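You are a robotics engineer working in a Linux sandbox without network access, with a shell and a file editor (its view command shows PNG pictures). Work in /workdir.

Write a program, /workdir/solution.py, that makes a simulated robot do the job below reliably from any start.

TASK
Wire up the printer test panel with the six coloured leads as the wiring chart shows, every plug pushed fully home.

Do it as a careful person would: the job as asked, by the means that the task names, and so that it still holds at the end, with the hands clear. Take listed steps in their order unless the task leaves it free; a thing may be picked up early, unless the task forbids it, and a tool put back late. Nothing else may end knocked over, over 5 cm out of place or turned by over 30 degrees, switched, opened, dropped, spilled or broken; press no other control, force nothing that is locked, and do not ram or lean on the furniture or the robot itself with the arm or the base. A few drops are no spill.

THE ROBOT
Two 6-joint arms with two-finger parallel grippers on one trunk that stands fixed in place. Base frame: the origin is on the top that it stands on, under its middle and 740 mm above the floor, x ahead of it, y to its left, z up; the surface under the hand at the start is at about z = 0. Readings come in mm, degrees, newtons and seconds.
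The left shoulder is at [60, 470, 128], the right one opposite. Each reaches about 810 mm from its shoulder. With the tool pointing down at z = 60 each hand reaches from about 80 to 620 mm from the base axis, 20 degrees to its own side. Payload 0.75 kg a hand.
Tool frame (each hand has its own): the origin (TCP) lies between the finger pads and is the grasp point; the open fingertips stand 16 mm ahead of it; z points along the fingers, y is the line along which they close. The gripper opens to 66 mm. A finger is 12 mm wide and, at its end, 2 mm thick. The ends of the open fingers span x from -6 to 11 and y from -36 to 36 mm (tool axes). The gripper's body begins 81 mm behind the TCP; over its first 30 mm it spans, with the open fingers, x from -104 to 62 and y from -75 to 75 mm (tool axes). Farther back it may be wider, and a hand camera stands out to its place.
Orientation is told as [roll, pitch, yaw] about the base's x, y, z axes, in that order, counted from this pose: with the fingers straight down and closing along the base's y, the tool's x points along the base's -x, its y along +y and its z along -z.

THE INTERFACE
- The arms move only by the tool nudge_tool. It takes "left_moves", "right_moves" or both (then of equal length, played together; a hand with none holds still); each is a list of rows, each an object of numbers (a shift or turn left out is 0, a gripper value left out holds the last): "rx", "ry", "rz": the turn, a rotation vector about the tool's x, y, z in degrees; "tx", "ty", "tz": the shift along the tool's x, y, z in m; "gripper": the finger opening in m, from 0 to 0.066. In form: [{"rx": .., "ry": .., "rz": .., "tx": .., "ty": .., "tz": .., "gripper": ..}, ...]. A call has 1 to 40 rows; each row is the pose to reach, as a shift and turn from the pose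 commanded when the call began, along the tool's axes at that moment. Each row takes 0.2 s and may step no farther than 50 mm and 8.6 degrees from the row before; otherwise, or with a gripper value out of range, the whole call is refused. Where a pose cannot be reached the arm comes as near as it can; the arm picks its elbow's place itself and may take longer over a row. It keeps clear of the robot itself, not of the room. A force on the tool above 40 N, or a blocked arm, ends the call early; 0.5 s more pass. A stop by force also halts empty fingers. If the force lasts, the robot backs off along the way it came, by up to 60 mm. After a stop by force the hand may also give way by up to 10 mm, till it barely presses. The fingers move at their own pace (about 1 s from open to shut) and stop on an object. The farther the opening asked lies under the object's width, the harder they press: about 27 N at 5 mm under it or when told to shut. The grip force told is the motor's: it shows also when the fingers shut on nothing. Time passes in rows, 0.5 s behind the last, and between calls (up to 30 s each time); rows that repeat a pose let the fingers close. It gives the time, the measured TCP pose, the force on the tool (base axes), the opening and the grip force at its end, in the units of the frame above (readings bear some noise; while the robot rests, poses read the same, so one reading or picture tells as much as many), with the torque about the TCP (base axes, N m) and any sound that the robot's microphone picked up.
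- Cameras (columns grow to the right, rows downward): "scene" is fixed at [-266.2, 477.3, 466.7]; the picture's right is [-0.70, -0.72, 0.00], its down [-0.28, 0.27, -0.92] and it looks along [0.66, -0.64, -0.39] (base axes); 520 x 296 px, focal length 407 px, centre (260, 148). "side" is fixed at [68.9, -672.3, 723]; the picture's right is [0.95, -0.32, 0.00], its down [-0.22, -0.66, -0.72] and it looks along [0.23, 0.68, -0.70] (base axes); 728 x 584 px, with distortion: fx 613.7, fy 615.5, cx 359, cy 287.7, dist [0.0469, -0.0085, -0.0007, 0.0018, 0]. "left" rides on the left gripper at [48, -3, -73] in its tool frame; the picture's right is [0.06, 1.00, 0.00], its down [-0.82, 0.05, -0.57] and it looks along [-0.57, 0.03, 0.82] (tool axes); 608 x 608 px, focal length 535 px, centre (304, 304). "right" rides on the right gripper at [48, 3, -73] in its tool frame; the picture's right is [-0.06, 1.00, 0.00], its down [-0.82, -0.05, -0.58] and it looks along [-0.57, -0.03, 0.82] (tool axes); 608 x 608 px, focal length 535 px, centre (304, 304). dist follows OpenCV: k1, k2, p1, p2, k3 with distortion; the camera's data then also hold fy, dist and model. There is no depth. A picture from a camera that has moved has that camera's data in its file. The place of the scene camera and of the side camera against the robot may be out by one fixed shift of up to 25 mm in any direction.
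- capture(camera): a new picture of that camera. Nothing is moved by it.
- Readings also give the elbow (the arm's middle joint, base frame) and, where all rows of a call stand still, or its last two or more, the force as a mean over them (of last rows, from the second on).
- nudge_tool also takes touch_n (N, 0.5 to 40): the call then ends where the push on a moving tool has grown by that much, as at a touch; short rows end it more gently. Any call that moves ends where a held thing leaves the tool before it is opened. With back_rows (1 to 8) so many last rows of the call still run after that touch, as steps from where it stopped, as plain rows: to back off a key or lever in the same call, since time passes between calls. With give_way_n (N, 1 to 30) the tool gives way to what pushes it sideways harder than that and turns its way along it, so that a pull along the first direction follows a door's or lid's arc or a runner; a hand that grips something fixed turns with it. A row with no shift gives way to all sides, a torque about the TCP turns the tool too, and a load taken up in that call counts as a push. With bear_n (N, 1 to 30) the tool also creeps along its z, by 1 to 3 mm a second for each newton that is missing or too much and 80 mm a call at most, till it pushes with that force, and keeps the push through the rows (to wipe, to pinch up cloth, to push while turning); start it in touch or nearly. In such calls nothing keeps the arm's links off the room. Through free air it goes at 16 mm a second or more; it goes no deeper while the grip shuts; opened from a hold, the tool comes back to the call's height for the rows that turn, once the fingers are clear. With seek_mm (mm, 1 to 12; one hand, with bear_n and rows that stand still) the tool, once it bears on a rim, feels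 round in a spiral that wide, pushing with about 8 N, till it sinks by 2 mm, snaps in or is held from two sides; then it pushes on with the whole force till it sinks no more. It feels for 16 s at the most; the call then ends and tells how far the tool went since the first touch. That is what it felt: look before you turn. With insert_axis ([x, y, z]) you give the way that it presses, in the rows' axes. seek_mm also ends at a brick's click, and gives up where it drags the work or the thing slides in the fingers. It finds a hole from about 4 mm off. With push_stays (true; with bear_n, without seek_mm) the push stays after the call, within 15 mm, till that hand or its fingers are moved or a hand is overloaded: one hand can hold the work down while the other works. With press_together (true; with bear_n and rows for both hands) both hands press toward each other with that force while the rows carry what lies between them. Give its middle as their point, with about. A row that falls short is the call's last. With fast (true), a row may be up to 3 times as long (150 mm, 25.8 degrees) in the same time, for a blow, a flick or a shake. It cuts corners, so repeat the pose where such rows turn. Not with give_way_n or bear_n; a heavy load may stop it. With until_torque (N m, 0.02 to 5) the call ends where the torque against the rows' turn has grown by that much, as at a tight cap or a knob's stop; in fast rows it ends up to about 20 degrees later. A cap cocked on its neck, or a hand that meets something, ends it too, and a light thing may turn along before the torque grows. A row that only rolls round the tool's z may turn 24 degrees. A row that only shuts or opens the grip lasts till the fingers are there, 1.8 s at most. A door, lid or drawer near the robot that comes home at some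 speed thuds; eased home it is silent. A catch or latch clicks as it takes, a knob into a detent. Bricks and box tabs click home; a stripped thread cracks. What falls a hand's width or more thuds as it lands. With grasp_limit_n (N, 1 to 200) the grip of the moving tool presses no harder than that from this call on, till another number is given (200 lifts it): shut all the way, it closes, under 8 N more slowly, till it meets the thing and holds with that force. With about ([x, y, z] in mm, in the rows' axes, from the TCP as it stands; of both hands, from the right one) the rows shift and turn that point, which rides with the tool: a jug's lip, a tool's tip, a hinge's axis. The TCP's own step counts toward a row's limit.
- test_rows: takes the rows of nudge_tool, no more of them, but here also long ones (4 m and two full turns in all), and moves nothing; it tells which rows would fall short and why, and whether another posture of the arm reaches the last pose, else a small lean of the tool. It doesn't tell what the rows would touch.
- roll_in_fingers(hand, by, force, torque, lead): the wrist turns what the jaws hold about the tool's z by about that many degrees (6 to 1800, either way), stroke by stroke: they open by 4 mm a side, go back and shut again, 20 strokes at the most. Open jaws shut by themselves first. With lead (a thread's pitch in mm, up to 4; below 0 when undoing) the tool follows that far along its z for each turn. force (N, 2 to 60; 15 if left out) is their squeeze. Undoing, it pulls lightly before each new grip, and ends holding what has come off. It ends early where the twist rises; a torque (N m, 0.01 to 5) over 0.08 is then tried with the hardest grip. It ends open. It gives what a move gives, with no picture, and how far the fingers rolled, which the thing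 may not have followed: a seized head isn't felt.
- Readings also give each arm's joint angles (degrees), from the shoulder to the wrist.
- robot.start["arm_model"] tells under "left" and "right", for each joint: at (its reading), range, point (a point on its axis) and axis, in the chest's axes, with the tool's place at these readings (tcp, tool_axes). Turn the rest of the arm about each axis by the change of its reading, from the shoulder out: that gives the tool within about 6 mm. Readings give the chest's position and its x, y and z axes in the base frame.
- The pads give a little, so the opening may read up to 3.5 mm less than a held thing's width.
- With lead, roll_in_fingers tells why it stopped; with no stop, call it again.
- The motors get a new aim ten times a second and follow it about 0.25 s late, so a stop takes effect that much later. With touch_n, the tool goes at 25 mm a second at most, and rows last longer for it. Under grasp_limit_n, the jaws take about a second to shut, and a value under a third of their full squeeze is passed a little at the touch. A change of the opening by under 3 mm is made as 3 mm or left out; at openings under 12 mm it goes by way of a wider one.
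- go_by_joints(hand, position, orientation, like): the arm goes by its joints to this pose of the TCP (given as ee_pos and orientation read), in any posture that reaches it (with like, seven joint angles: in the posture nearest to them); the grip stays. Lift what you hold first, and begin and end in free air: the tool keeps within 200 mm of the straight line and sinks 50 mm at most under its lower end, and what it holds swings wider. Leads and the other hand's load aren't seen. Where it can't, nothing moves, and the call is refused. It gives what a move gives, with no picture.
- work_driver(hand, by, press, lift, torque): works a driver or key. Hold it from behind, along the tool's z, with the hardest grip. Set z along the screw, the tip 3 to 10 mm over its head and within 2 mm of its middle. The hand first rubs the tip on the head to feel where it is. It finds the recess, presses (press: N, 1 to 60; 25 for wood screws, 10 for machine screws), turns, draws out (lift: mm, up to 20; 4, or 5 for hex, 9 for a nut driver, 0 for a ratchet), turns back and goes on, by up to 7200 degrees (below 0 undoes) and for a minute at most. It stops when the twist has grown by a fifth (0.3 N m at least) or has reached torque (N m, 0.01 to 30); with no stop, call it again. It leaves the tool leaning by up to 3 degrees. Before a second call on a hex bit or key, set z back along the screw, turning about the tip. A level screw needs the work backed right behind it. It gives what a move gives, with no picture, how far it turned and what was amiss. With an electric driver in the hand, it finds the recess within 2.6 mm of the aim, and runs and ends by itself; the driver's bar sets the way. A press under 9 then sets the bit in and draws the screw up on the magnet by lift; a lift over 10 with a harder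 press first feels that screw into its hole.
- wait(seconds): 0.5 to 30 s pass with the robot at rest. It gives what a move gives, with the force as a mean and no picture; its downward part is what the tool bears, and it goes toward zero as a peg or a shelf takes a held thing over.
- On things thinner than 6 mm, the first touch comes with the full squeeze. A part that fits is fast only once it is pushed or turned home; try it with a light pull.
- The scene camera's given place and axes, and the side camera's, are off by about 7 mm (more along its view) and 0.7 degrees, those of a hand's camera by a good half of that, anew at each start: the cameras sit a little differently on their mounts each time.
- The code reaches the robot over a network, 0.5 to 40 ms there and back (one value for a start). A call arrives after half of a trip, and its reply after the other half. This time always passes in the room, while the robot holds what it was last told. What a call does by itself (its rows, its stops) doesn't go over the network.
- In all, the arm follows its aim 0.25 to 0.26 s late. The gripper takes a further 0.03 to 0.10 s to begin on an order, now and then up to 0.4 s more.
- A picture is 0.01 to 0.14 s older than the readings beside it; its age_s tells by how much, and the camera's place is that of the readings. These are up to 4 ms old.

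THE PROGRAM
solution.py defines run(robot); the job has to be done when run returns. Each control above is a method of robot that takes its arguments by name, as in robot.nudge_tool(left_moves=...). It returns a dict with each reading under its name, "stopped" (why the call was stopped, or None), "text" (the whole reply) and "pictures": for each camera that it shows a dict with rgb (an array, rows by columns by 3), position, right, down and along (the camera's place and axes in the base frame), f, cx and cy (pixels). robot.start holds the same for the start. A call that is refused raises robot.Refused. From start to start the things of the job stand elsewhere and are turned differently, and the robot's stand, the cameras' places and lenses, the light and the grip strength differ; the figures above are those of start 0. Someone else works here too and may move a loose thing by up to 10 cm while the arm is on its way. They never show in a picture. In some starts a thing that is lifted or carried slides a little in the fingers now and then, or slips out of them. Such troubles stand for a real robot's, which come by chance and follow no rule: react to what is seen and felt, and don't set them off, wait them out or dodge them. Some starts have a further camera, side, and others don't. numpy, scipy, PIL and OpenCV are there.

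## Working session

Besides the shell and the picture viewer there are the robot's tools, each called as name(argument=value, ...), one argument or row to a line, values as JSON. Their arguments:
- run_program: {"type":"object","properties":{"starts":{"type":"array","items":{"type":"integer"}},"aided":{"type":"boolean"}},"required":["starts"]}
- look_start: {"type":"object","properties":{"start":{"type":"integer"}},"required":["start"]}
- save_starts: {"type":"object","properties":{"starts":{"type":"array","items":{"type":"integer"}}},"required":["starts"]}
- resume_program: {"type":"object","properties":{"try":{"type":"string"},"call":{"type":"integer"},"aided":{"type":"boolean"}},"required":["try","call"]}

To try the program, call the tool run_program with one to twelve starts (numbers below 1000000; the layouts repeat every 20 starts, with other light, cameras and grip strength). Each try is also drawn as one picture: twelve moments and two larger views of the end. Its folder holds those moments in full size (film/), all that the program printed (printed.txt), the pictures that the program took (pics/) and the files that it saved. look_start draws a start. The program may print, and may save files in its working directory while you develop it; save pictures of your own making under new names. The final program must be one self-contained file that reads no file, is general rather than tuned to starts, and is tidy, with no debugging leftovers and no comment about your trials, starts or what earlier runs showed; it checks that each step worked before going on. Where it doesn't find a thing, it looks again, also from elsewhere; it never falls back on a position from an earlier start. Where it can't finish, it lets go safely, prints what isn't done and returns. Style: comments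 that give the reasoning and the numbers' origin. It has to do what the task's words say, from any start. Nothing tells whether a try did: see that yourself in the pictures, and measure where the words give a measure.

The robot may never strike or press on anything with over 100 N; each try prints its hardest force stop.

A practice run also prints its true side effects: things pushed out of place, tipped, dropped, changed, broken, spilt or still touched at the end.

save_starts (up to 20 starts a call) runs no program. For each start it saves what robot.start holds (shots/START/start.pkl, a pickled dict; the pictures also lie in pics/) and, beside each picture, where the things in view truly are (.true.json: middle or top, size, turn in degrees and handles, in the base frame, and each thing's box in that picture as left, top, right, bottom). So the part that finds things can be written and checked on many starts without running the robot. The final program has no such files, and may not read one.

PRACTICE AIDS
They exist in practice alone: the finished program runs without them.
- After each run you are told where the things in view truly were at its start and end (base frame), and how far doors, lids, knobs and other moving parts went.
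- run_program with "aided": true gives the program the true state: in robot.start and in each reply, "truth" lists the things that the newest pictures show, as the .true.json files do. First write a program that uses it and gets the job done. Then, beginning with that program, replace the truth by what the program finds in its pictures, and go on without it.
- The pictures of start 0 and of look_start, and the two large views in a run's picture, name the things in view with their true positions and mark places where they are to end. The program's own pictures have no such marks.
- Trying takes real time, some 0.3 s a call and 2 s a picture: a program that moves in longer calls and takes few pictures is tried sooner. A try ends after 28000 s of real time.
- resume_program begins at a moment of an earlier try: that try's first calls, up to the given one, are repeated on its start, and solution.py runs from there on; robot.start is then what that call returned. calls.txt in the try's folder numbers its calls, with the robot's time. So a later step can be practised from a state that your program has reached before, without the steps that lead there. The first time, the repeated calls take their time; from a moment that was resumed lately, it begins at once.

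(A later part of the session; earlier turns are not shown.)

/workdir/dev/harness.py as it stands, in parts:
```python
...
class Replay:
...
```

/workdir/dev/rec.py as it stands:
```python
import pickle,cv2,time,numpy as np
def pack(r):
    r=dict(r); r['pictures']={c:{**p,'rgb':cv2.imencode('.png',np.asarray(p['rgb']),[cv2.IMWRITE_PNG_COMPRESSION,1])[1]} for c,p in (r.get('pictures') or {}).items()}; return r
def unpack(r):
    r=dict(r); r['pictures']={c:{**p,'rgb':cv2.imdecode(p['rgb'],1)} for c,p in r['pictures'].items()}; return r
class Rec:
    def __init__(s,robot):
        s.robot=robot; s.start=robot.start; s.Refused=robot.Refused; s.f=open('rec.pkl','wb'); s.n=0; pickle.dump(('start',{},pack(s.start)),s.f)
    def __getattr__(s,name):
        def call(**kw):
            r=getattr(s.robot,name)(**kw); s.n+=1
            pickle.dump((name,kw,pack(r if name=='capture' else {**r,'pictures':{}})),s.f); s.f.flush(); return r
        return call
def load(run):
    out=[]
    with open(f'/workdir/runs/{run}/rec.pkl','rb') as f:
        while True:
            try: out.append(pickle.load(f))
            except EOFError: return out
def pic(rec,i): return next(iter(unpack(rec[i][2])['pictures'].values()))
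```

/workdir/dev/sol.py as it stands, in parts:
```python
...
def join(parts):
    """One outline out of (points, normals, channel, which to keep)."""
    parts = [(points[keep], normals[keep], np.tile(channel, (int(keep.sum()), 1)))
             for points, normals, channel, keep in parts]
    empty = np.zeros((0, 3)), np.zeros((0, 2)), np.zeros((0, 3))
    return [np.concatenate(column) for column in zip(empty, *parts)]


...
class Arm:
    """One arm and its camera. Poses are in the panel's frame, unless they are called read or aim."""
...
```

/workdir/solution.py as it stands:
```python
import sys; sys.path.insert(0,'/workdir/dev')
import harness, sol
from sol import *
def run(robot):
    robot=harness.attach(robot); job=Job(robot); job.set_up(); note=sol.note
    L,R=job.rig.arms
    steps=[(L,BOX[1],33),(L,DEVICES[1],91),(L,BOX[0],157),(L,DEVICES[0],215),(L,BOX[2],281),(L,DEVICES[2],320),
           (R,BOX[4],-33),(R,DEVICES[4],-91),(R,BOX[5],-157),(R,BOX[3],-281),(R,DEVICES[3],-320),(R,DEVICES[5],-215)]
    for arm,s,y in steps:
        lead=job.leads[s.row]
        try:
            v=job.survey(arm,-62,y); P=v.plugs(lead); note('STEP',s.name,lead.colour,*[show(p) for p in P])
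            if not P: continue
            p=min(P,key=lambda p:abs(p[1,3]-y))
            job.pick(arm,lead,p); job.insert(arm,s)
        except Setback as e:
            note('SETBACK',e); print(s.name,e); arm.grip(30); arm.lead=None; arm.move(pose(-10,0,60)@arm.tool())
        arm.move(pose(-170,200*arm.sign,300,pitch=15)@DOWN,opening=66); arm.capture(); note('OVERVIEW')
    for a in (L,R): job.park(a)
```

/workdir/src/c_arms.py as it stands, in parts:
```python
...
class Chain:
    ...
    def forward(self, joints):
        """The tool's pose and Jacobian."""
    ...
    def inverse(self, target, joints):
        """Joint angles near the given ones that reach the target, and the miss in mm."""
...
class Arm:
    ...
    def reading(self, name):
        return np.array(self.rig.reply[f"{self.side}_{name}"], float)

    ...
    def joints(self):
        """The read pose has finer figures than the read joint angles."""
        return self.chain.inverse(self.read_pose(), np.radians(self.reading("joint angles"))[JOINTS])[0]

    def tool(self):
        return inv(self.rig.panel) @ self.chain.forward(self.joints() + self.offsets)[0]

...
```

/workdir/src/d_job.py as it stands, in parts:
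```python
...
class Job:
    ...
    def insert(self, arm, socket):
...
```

View /workdir/tmp/a.png

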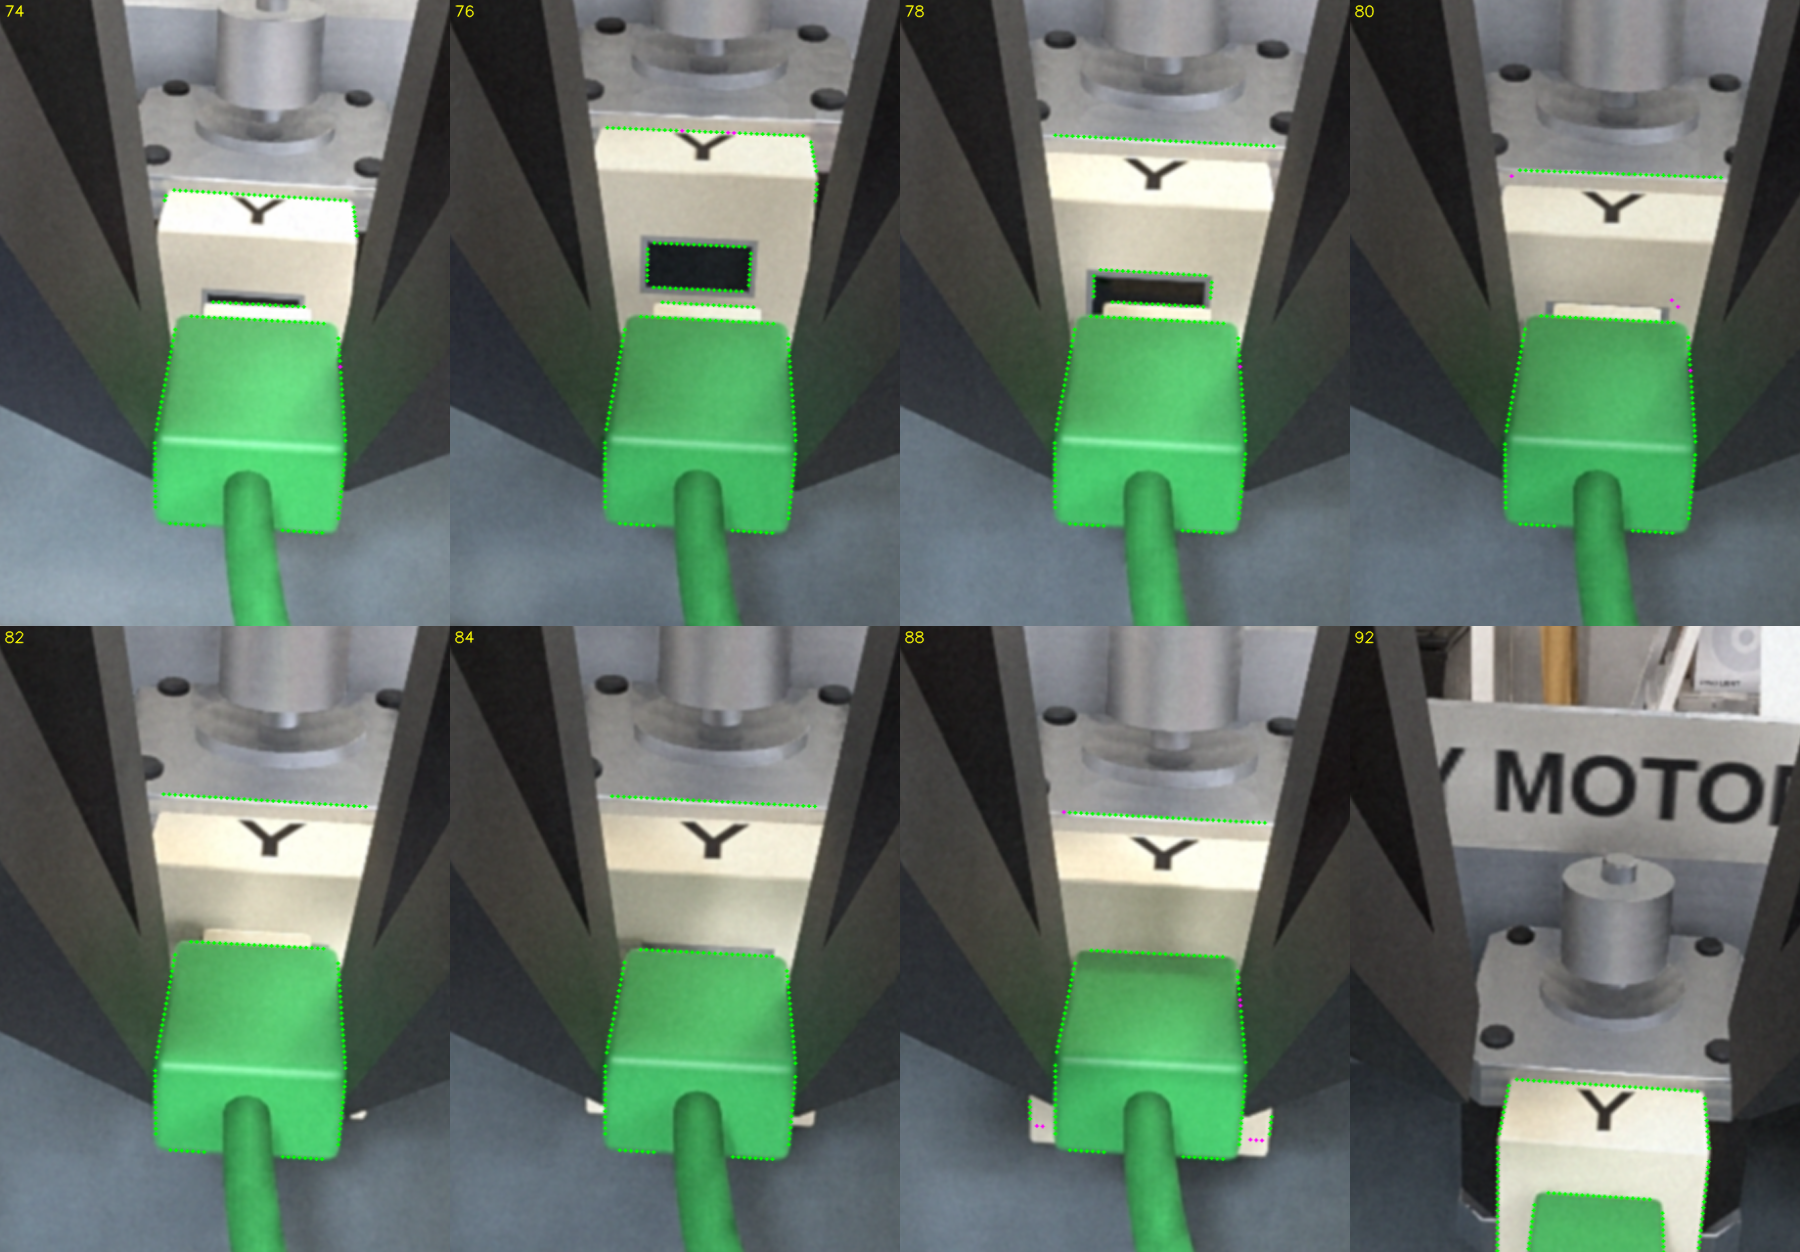

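```bash
cd /workdir/dev; cat > joints.py <<'E'
import sys,importlib.util,pickle; sys.path.insert(0,'/workdir/dev')
import harness,sol; from harness import *
run=sys.argv[1]; rp=Replay(run); out=[]
harness.attach=lambda r:r
send=sol.Arm.send
def s2(self,aims,opening=None):
    q0=self.joints(); a0=self.chain.inverse(self.aim,q0)[0]; send(self,aims,opening); q=self.joints(); a=self.chain.inverse(self.aim,q)[0]
    path=[];x=a0
    for T in aims: x=self.chain.inverse(T,x)[0]; path.append(x)
    out.append(dict(n=rp.n,side=self.side,q0=q0,q=q,a0=a0,a=a,path=np.array(path),way=self.way.copy(),J=self.chain.forward(q)[1],F=np.r_[self.reading('ft_force'),self.reading('moment')],drag=self.drag.copy(),tool=self.tool(),held=self.lead is not None))
sol.Arm.send=s2
spec=importlib.util.spec_from_file_location('s',f'/workdir/runs/{run}/solution.py'); m=importlib.util.module_from_spec(spec); spec.loader.exec_module(m)
try: m.run(rp)
except Done: pass
pickle.dump(out,open(f'/workdir/tmp/j_{run}.pkl','wb'))
E
python3 joints.py 006_start11; python3 - <<'E'
import pickle,numpy as np
np.set_printoptions(precision=2,suppress=True,linewidth=220,sign=' ',floatmode='fixed')
for o in pickle.load(open('/workdir/tmp/j_006_start11.pkl','rb')):
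    if 31<=o['n']<=122:
        d=np.degrees; print(o['n'],'trav',d(o['q']-o['q0']).clip(-9,9),'lag',d(o['a']-o['q']),'way',''.join('-0+'[int(w)+1] for w in o['way']),'tau',o['J'].T@(o['F']*[.001,.001,.001,1,1,1]))
E
```

```text
Chart: X red, Y green, Z blue, E yellow, FAN white, STOP orange
control box Z the plug does not enter control box Z
31 trav [ 9.00  9.00 -9.00  1.68  2.56  9.00] lag [ 0.01  0.12 -0.60  0.58 -0.01 -0.11] way ++-+++ tau [-0.19  0.35  1.07 -0.19  0.67 -0.07]
33 trav [ 3.59  3.36  9.00 -9.00 -9.00  9.00] lag [ 0.24  0.05  0.55  0.12 -0.45 -0.04] way +++--+ tau [ 0.18 -0.69 -0.63 -0.09 -0.12 -0.02]
35 trav [ 0.15  2.65  1.42 -1.46 -3.49  2.56] lag [ 0.30 -0.11  0.76  0.09 -0.77  0.05] way +++--+ tau [ 0.08 -0.61 -0.37 -0.07  0.01 -0.03]
37 trav [ 0.14  0.60  0.89 -1.09 -1.62  1.22] lag [ 0.29  0.09  0.43  0.58 -0.40 -0.10] way +++--+ tau [-0.32 -0.34  0.02 -0.09  0.21 -0.04]
38 trav [ 0.01  0.00  0.06 -0.04 -0.06  0.24] lag [ 0.28  0.09  0.37  0.61 -0.33 -0.33] way +++--+ tau [-0.56 -1.44 -0.91 -0.32  0.03  0.02]
39 trav [ 0.00 -3.51 -2.44  2.33  5.36 -3.57] lag [ 0.23 -1.20 -0.68  0.57 -0.05 -0.64] way +--++- tau [ 0.00  1.18  0.67  0.13 -0.06 -0.02]
41 trav [-2.82 -0.81  3.89 -2.64 -4.60 -0.33] lag [-0.30  0.21  0.41  0.27 -0.39  0.17] way -++--+ tau [-0.06 -0.01 -0.11  0.01 -0.05  0.02]
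43 trav [-1.11  2.35 -1.18 -0.69 -1.39  0.38] lag [-0.35  0.03 -0.28  0.09 -0.44  0.28] way -+---+ tau [-0.57  0.15  1.16  0.09  0.80  0.01]
45 trav [-1.24  0.56 -0.90  0.77 -0.05 -1.70] lag [-0.44 -0.03 -0.25  0.61 -0.72 -0.42] way -+-+-- tau [ 0.26  0.15  1.08  0.30  0.61  0.03]
47 trav [-0.86  0.40 -0.79  0.96 -0.25 -1.42] lag [-0.53  0.20 -0.63  0.40 -0.31 -0.48] way -+-+-- tau [ 0.35 -0.16  1.16  0.34  0.73  0.04]
49 trav [ 0.68 -0.17  1.16 -3.09 -1.01  2.85] lag [-1.30 -1.22  0.53 -0.55 -0.58 -0.09] way +-+--+ tau [ 2.24  0.16 -0.56  0.56 -0.74  0.01]
51 trav [-0.12  0.09 -0.19  0.19  0.29 -1.05] lag [-2.62  0.24 -0.88 -1.13 -0.23  0.24] way -+--+- tau [ 4.37  0.33  2.66  1.70  0.89 -0.02]
53 trav [-0.28  0.20 -0.27 -0.25 -0.01  0.93] lag [-4.27  0.00 -0.74 -1.51 -0.28 -0.08] way -+--++ tau [ 4.41  0.73  2.13  1.74  0.40  0.01]
55 trav [-0.28  0.20 -0.30  0.09  0.05 -0.87] lag [-5.93 -0.21 -0.69 -2.13 -0.34 -0.07] way -+--+- tau [ 8.50 -0.13  2.44  2.81  0.36  0.00]
57 trav [-0.02  0.02 -0.08  0.04 -0.06 -0.07] lag [-0.08 -0.62  0.23  0.35 -0.27 -0.08] way 000000 tau [-0.18 -0.02 -0.53 -0.15 -0.25  0.02]
58 trav [ 0.01 -0.01  0.04 -0.02 -0.02  0.03] lag [-0.08 -0.60  0.18  0.37 -0.25 -0.11] way 000000 tau [ 0.77  0.24 -0.31  0.11 -0.36 -0.01]
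59 trav [ 0.98 -4.20 -1.46  2.37  5.42 -2.87] lag [ 0.37 -1.22 -0.50  0.39 -0.02 -0.28] way +--++- tau [ 0.35  0.54  0.31  0.18 -0.06  0.02]
61 trav [-9.00 -9.00 -9.00  9.00  9.00 -9.00] lag [-0.52 -0.45 -0.72  0.47  0.23  0.08] way ---+++ tau [ 0.10  0.34  0.56 -0.06  0.05 -0.05]
63 trav [ 9.00  9.00  3.70 -4.41 -9.00  5.01] lag [ 0.28  0.49 -0.90  0.15  0.09  0.14] way ++---+ tau [ 0.22  0.56  1.46  0.05  0.81 -0.01]
65 trav [ 2.40  6.00  9.00 -9.00 -9.00  9.00] lag [ 0.33  0.23  0.40  0.14 -0.39  0.21] way +++--+ tau [-0.17 -0.86 -0.69 -0.17 -0.01  0.02]
67 trav [ 0.11  2.92  1.51 -1.99 -3.88  3.02] lag [ 0.21  0.00  0.72  0.25 -0.75  0.30] way +++--+ tau [-0.12 -0.61 -0.68 -0.17 -0.13 -0.00]
69 trav [-0.24  0.66  0.71 -0.45 -1.74  1.28] lag [-0.20  0.18  0.67  0.05 -0.54  0.16] way -++--+ tau [ 0.18 -0.50 -0.61 -0.07 -0.20 -0.00]
70 trav [-0.02 -0.05  0.37 -0.17 -0.46  0.05] lag [-0.18  0.23  0.30  0.21 -0.08  0.11] way -++--+ tau [ 0.97 -1.84 -1.29  0.02 -0.22  0.02]
71 trav [-0.12 -3.98 -2.65  3.11  5.88 -4.57] lag [-0.14 -1.17 -0.38  0.39 -0.16 -0.36] way ---++- tau [-0.19  0.79  0.60  0.04  0.06 -0.01]
73 trav [-9.00 -9.00  9.00 -4.16 -9.00 -9.00] lag [-0.16  0.52  0.37 -0.17 -0.10  0.15] way -++--+ tau [ 0.06 -0.30 -0.45 -0.06 -0.11 -0.00]
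75 trav [-1.63  3.85 -1.14 -1.68 -2.34 -0.13] lag [-0.43  0.27 -0.51  0.58 -0.10 -0.69] way -+---- tau [-0.16 -0.07  0.54  0.07  0.31  0.03]
77 trav [-1.37  1.07 -1.33  0.78 -0.30 -1.25] lag [-0.47  0.31 -0.49  0.67 -0.20 -0.82] way -+-+-- tau [ 0.02  0.37  0.86  0.11  0.29 -0.01]
79 trav [ 0.30 -0.97  0.93 -2.25 -0.57  1.80] lag [ 0.29 -0.51  0.26 -0.25 -0.06  0.51] way +-+--+ tau [ 0.18 -0.08 -1.08 -0.14 -0.45 -0.02]
81 trav [-1.55  1.11 -2.08  4.81  1.15 -4.67] lag [-0.86  0.43 -0.85  0.13 -0.14 -0.66] way -+-++- tau [ 0.73  0.22  2.31  0.49  0.84 -0.01]
83 trav [-0.48  0.60 -0.47  0.25 -0.21 -1.49] lag [-1.44  0.42 -1.16 -0.55 -0.37 -0.71] way -+---- tau [ 1.25 -0.31  2.83  0.85  1.15  0.11]
85 trav [ 1.63 -0.22  2.20 -9.00 -2.17  9.00] lag [-1.54 -1.07 -0.03 -1.80 -0.41  0.59] way +-+--+ tau [ 2.46  2.78  2.91  1.07 -0.36 -0.00]
87 trav [-0.09  0.17  0.17 -1.73 -0.62  1.36] lag [-2.19  0.11 -0.18 -2.09 -0.24  1.04] way +++--+ tau [ 2.71  0.24  1.56  0.84 -0.33 -0.01]
89 trav [ 0.00  0.03 -0.03  0.03 -0.04 -0.12] lag [-0.08 -0.22  0.01  0.42  0.07 -0.24] way 000000 tau [-0.24  0.09 -0.60 -0.12 -0.19  0.03]
90 trav [-0.01  0.00 -0.02  0.22  0.03 -0.03] lag [-0.07 -0.22  0.03  0.20  0.04 -0.21] way 000000 tau [-0.10  0.38  0.31  0.07  0.05  0.05]
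91 trav [ 1.34 -7.15 -1.75  8.25  7.78 -8.52] lag [ 0.37 -0.49 -0.62  0.22  0.07 -0.37] way +--++- tau [-0.01  0.67  0.89  0.09  0.20 -0.05]
93 trav [ 7.19  0.11 -9.00  9.00  9.00 -9.00] lag [-0.03  0.45 -0.73  0.74  0.31 -0.11] way ++-+++ tau [-0.28  0.13  0.61 -0.31  0.29 -0.02]
95 trav [ 3.71  5.81  9.00 -4.12 -9.00 -1.45] lag [ 0.27  0.33  0.28  0.06  0.01 -0.08] way +++--- tau [-0.04 -0.51 -0.50  0.01  0.02 -0.03]
97 trav [ 5.09  6.22  9.00 -9.00 -9.00  9.00] lag [ 0.32  0.33  0.38  0.03 -0.26  0.25] way +++--+ tau [-0.22 -0.45 -0.28 -0.10  0.09  0.02]
99 trav [ 0.19  3.34  2.10 -3.59 -4.76  4.80] lag [ 0.19  0.25  0.27  0.66 -0.16 -0.59] way +++--+ tau [ 0.08 -0.45 -0.64 -0.11 -0.18 -0.01]
101 trav [-0.23  1.18  0.47 -0.69 -1.39  0.60] lag [-0.33  0.17  0.33  0.63 -0.26 -0.43] way -++--+ tau [ 0.05 -0.26 -0.47 -0.06 -0.16  0.00]
102 trav [-0.00 -0.00  0.06 -0.03 -0.25  0.04] lag [-0.32  0.17  0.27  0.66 -0.02 -0.47] way -++--+ tau [ 0.61 -1.45 -1.14 -0.01 -0.14  0.02]
103 trav [-0.20 -4.81 -2.95  5.24  6.73 -6.81] lag [-0.15 -0.95 -0.50  0.15 -0.05 -0.25] way ---++- tau [-0.11  0.95  0.59  0.08 -0.07  0.01]
105 trav [ 3.56  9.00 -9.00 -2.33  2.75  3.77] lag [-0.22  0.31 -0.61  0.42  0.21 -0.08] way -++--+ tau [-0.25  0.25  0.96  0.13  0.56 -0.01]
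107 trav [-1.53  2.44 -2.60  0.54 -1.02 -1.51] lag [-0.29  0.24 -0.63  0.40 -0.29 -0.12] way -+-+-- tau [-0.05  0.56  1.04  0.23  0.45  0.04]
109 trav [-0.95  0.46 -0.48 -0.55 -0.64 -0.23] lag [-0.36  0.40 -0.62  0.45  0.04 -0.39] way -+---- tau [-0.01  0.02  0.78  0.16  0.48  0.00]
111 trav [-0.59  0.65 -0.53  0.08  0.04 -0.52] lag [-0.69  0.30 -0.66  0.70 -0.35 -0.93] way -+-+-- tau [ 0.38 -0.33  1.30  0.37  0.80  0.05]
113 trav [ 0.78  0.01  1.03 -3.69 -0.57  3.43] lag [-1.93  0.19  0.24 -1.21 -1.11  0.35] way +++--+ tau [ 3.37 -2.42  0.72  1.02  0.74  0.05]
115 trav [-0.51 -0.08  0.22 -0.31 -0.83  0.44] lag [-3.77 -1.03 -0.03 -1.66 -0.45 -0.03] way --+--+ tau [ 4.83  1.55  1.17  1.63 -0.75  0.04]
117 trav [-0.30  0.00  0.02  0.06 -0.38 -0.81] lag [-5.30 -0.99 -0.40 -2.04  0.03 -0.00] way --+--- tau [ 7.16  1.98  2.06  2.34 -0.93 -0.03]
119 trav [ 0.03  0.08 -0.15  0.03  0.12  0.05] lag [-0.04 -0.38 -0.18  0.40 -0.04 -0.16] way 000000 tau [-0.10  1.15  0.21  0.02 -0.29 -0.01]
120 trav [-0.03  0.02 -0.07  0.31  0.19 -0.34] lag [-0.01 -0.40 -0.11  0.09 -0.24  0.18] way 000000 tau [ 0.17  0.40  0.45  0.13  0.05 -0.01]
121 trav [ 1.16 -4.30 -1.94  3.34  6.05 -3.78] lag [ 0.37 -1.22 -0.41  0.12 -0.10 -0.00] way +--++- tau [-0.14  1.02  0.54  0.06 -0.05 -0.04]
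```

```bash
cd /workdir/runs/006_start11; grep -E "sight" log.txt | awk '{printf "%s:%s/%s/%s ", $1,$4,$5,$7}' | fold -w 220; echo; sed -n '/^241/,$p' log.txt | grep -E "TIP|SEATED|STEP|down" | cut -c1-150 | head -70
```

```text
32:338/1.0/0.7 34:195/1.0/1.2 36:248/1.0/0.5 42:101/1.0/0.6 44:99/1.0/0.3 46:78/0.99/0.4 48:74/0.99/0.5 50:80/1.0/0.5 52:86/1.0/0.5 54:136/1.0/0.5 56:177/1.0/0.4 60:367/0.96/0.6 64:271/1.0/1.0 66:95/1.0/0.5 68:100/1.0/0.
8 74:152/0.99/0.7 76:124/0.94/0.6 78:68/1.0/6.8 80:71/0.89/2.8 82:36/1.0/1.8 84:36/1.0/1.5 86:46/0.98/1.3 88:43/0.88/1.3 92:283/0.97/1.3 96:214/1.0/1.0 98:143/1.0/0.6 100:140/0.95/0.3 106:133/0.99/0.4 108:89/1.0/0.3 110:
66/0.94/0.3 112:34/1.0/0.3 114:31/1.0/0.2 116:30/1.0/0.2 118:32/1.0/0.8 122:232/0.94/0.5 126:214/0.99/1.0 128:167/0.98/0.7 130:115/0.94/0.7 136:94/1.0/1.1 138:88/0.99/1.4 140:71/1.0/6.7 142:37/0.97/1.5 144:55/0.93/5.6 14
6:44/0.88/4.5 148:42/0.65/2.9 150:77/0.78/4.3 154:125/1.0/3.5 158:190/0.99/1.6 160:57/0.95/2.1 162:71/0.91/2.2 168:73/1.0/0.4 170:146/0.97/0.7 172:151/1.0/0.2 174:179/0.97/0.4 176:176/0.97/0.5 178:168/0.92/0.4 180:165/1.
0/0.5 182:194/0.93/0.2 184:211/0.93/0.6 186:200/0.85/0.2 188:213/0.96/0.2 190:232/0.93/0.1 192:215/0.88/0.2 194:193/0.85/0.3 196:211/0.93/0.3 198:214/0.91/0.2 200:212/0.91/0.2 202:189/0.88/0.4 208:127/0.99/1.5 211:276/1.
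0/0.7 213:197/1.0/1.1 215:235/1.0/0.8 221:104/0.9/0.6 223:99/0.93/0.8 225:102/1.0/0.6 227:86/0.99/0.5 229:95/1.0/0.3 231:106/1.0/0.6 233:121/1.0/0.7 235:131/1.0/0.7 239:376/0.97/0.5 243:258/1.0/0.5 245:61/1.0/0.4 247:69/
1.0/1.0 253:153/1.0/1.2 255:93/1.0/0.4 257:62/1.0/0.6 259:36/1.0/0.0 261:36/1.0/0.1 263:94/1.0/0.2 265:51/1.0/0.5 267:36/1.0/0.0 269:36/1.0/0.3 271:94/1.0/0.2 273:59/1.0/0.8 275:36/1.0/0.2 277:36/1.0/0.2 279:36/1.0/0.0 2
81:40/1.0/0.5 283:40/1.0/0.3 285:49/1.0/0.4 289:283/0.99/0.7 293:209/1.0/0.6 295:143/1.0/0.4 297:168/0.95/0.9 303:130/1.0/0.2 305:116/1.0/0.4 307:99/1.0/0.1 309:71/0.97/0.9 311:71/0.97/0.7 313:73/0.99/0.8 315:64/1.0/0.9 
317:32/1.0/0.5 321:218/1.0/0.8 325:208/1.0/0.5 327:57/1.0/0.7 329:72/1.0/0.6 335:77/0.99/0.1 337:77/0.91/0.2 339:88/0.94/0.2 341:99/0.93/0.5 343:97/0.94/0.6 345:99/0.88/0.4 347:128/0.96/0.5 349:131/0.96/0.5 353:315/0.99/
0.8 357:132/1.0/0.4 359:219/1.0/0.1 361:241/0.91/0.3 363:164/0.8/0.3 369:94/1.0/0.2 371:98/1.0/0.4 373:65/1.0/0.5 375:36/1.0/0.1 377:36/1.0/0.2 379:36/1.0/0.0 381:39/1.0/0.2 383:47/1.0/0.3 387:187/1.0/0.4 
243 STEP device FAN white [ -46.7 -102.7    5.1    0.     0.    -5.4] [  1.  -48.7   5.5  -5.1  -2.8  -3.9]
248   down [ 1.1 -0.1  0.2 -0.1 -0.2 -0.1]
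253 TIP [-24.1   1.9  11.8   0.4  -0.5   0.4] F [0.4 0.4 1.6]
255 TIP [-13.1   0.6   1.2   0.1  -1.5   0.7] F [-1.4 -2.1  0.2]
257 TIP [-5.7 -0.6 -0.3 -0.2  1.3 -0.3] F [-0.9 -1.3  0.1]
259 TIP [ 1.1  0.4  0.2  0.   0.  -0.4] F [-7.1 -4.6  4.3]
261 TIP [ 1.4  0.2  0.3 -0.3  0.1 -0.2] F [-10.9  -3.1   4.2]
263 TIP [-9.3 -0.4  0.7  0.5  0.4  0.4] F [ 2.   1.5 -0.7]
265 TIP [-3.9  0.4  0.7  0.1  0.2 -0.6] F [-2.3 -2.2 -1.1]
267 TIP [ 0.9  0.1  0.1 -0.3 -0.4  0.1] F [-6.2 -3.2  4.1]
269 TIP [ 1.4  0.2  0.2 -0.5 -0.  -0.1] F [-10.3  -4.2   4.7]
271 TIP [-9.6  0.2 -0.   0.2 -0.7  0.3] F [ 1.8  2.  -2.1]
273 TIP [-5.9  0.2 -0.2 -0.3  0.7 -0. ] F [-1.7 -0.6 -0.2]
275 TIP [ 1.3  0.3  0.2 -0.3  0.1  0.3] F [-7.7 -3.5  3.8]
277 TIP [ 1.8  0.2  0.2 -0.6  0.  -0. ] F [-12.6  -4.1   5.5]
279 TIP [ 2.5  0.2  0.2 -0.4  0.2  0. ] F [-15.6  -4.9   8.8]
281 TIP [ 4.   0.2 -0.  -0.2  0.2 -0. ] F [-18.7  -3.6   6.9]
283 TIP [ 4.5  0.2 -0.1 -0.3  0.8  0.3] F [-23.5  -2.8   3.9]
285 TIP [ 7.8  0.1 -0.1  0.5 -0.  -0.1] F [-22.7   2.8   5.2]
289 SEATED device FAN [ 7.5 -0.1  0.1  0.  -0.1 -0.4] 51 0.59
293 STEP control box STOP orange [ -62.5 -214.9    5.1   -0.     0.3   -0.1] [ -62.6 -157.     5.4   -0.2   -0.1   -0. ]
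298   down [ 0.5  0.   0.2  0.  -0.4 -0.1]
303 TIP [-25.9  -4.2   8.5  -0.6  -0.1  -0. ] F [-0.8 -3.2 -0.5]
305 TIP [-12.1   3.8   3.7   0.3   0.5   0.5] F [-2.  -2.1  0.7]
307 TIP [-4.3  0.6 -0.   0.1 -0.3 -0.2] F [-0.6  0.4  0.6]
309 TIP [ 1.1  0.5 -0.8 -0.3 -0.3 -0.2] F [-3.1 -4.7  1.4]
311 TIP [ 2.1  0.5 -0.8 -0.3  0.3  0.3] F [-4.5  0.3 -3.1]
313 TIP [ 2.  -0.1 -0.2 -0.1  0.3  0.6] F [-12.6  -7.2   2.3]
315 TIP [ 3.4 -0.2 -0.2 -0.1  0.1  0.1] F [-17.7  -6.4   2.7]
317 TIP [ 7.5 -0.2 -0.2  0.1  0.4  0.2] F [-19.9  -3.    1.4]
321 SEATED control box STOP [ 7.3  0.  -0.4 -0.1  1.4 -0.1] 86 1.0
325 STEP control box E yellow [ -62.1 -339.     4.9    0.5    0.4    0.3] [ -62.3 -281.     5.2   -0.     0.4    0. ]
330   down [ 1.3 -1.2 -0.6 -0.3 -0.2 -0.7]
335 TIP [-27.   -3.9   6.8  -0.9  -0.    0.3] F [-1.5 -3.2 -0.4]
337 TIP [-12.5   2.6   2.6   0.6  -0.2   0.3] F [-0.8 -4.1 -0.4]
339 TIP [-4.4  1.2  1.5  0.2  0.5  0.5] F [-1.5 -3.2  0.3]
341 TIP [ 1.   0.9  1.2  0.1 -0.2  0.4] F [-4.2 -3.8 -0.3]
343 TIP [ 1.6  0.8 -0.4  0.1  2.7  0.3] F [-7.5 -4.6  2.4]
345 TIP [ 2.2  0.5 -0.4 -0.1  0.8 -0.4] F [-10.1  -3.3   4.2]
347 TIP [ 7.7 -0.4 -0.4  0.2  0.   0.2] F [-13.6  -2.3   2.1]
349 TIP [ 7.8 -0.4 -0.4 -0.1  0.  -0.2] F [-21.4  -2.8   1.2]
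353 SEATED control box E [ 7.2 -0.2 -0.4 -0.5  1.  -0.5] 90 1.0
357 STEP device E yellow
359 STEP device STOP orange [ -55.  -212.     5.2   -0.9    0.8  -50.1]
364   down [-0.8  2.4  3.8  0.6 -0.2  0.4]
369 TIP [-25.7   1.4  11.8   0.9   0.5  -0.4] F [0.7 0.5 1.5]
371 TIP [-11.5   1.2   0.5   0.1  -1.4   0. ] F [-0.7 -0.3  0.6]
373 TIP [-5.9 -0.3 -1.6 -0.2  1.1  0.1] F [-2.  -0.5 -0.5]
375 TIP [ 1.8 -0.1 -0.3 -0.4  0.2 -0.1] F [-9.  -2.8  6.4]
377 TIP [ 2.7 -0.1 -0.2 -0.1  0.3 -0.1] F [-15.1  -3.2   7.2]
379 TIP [ 3.8 -0.2 -0.3 -0.   0.1  0.5] F [-17.6  -2.3   5.8]
381 TIP [ 5.  -0.2 -0.3  0.3 -0.1  0. ] F [-22.3   0.    5.4]
383 TIP [ 8.3 -0.1 -0.4  0.2  0.3  0.3] F [-16.8   3.6  -2.2]
387 SEATED device STOP [ 7.7 -0.1 -0.4  0.6  1.2  0.1] 83 1.0
```

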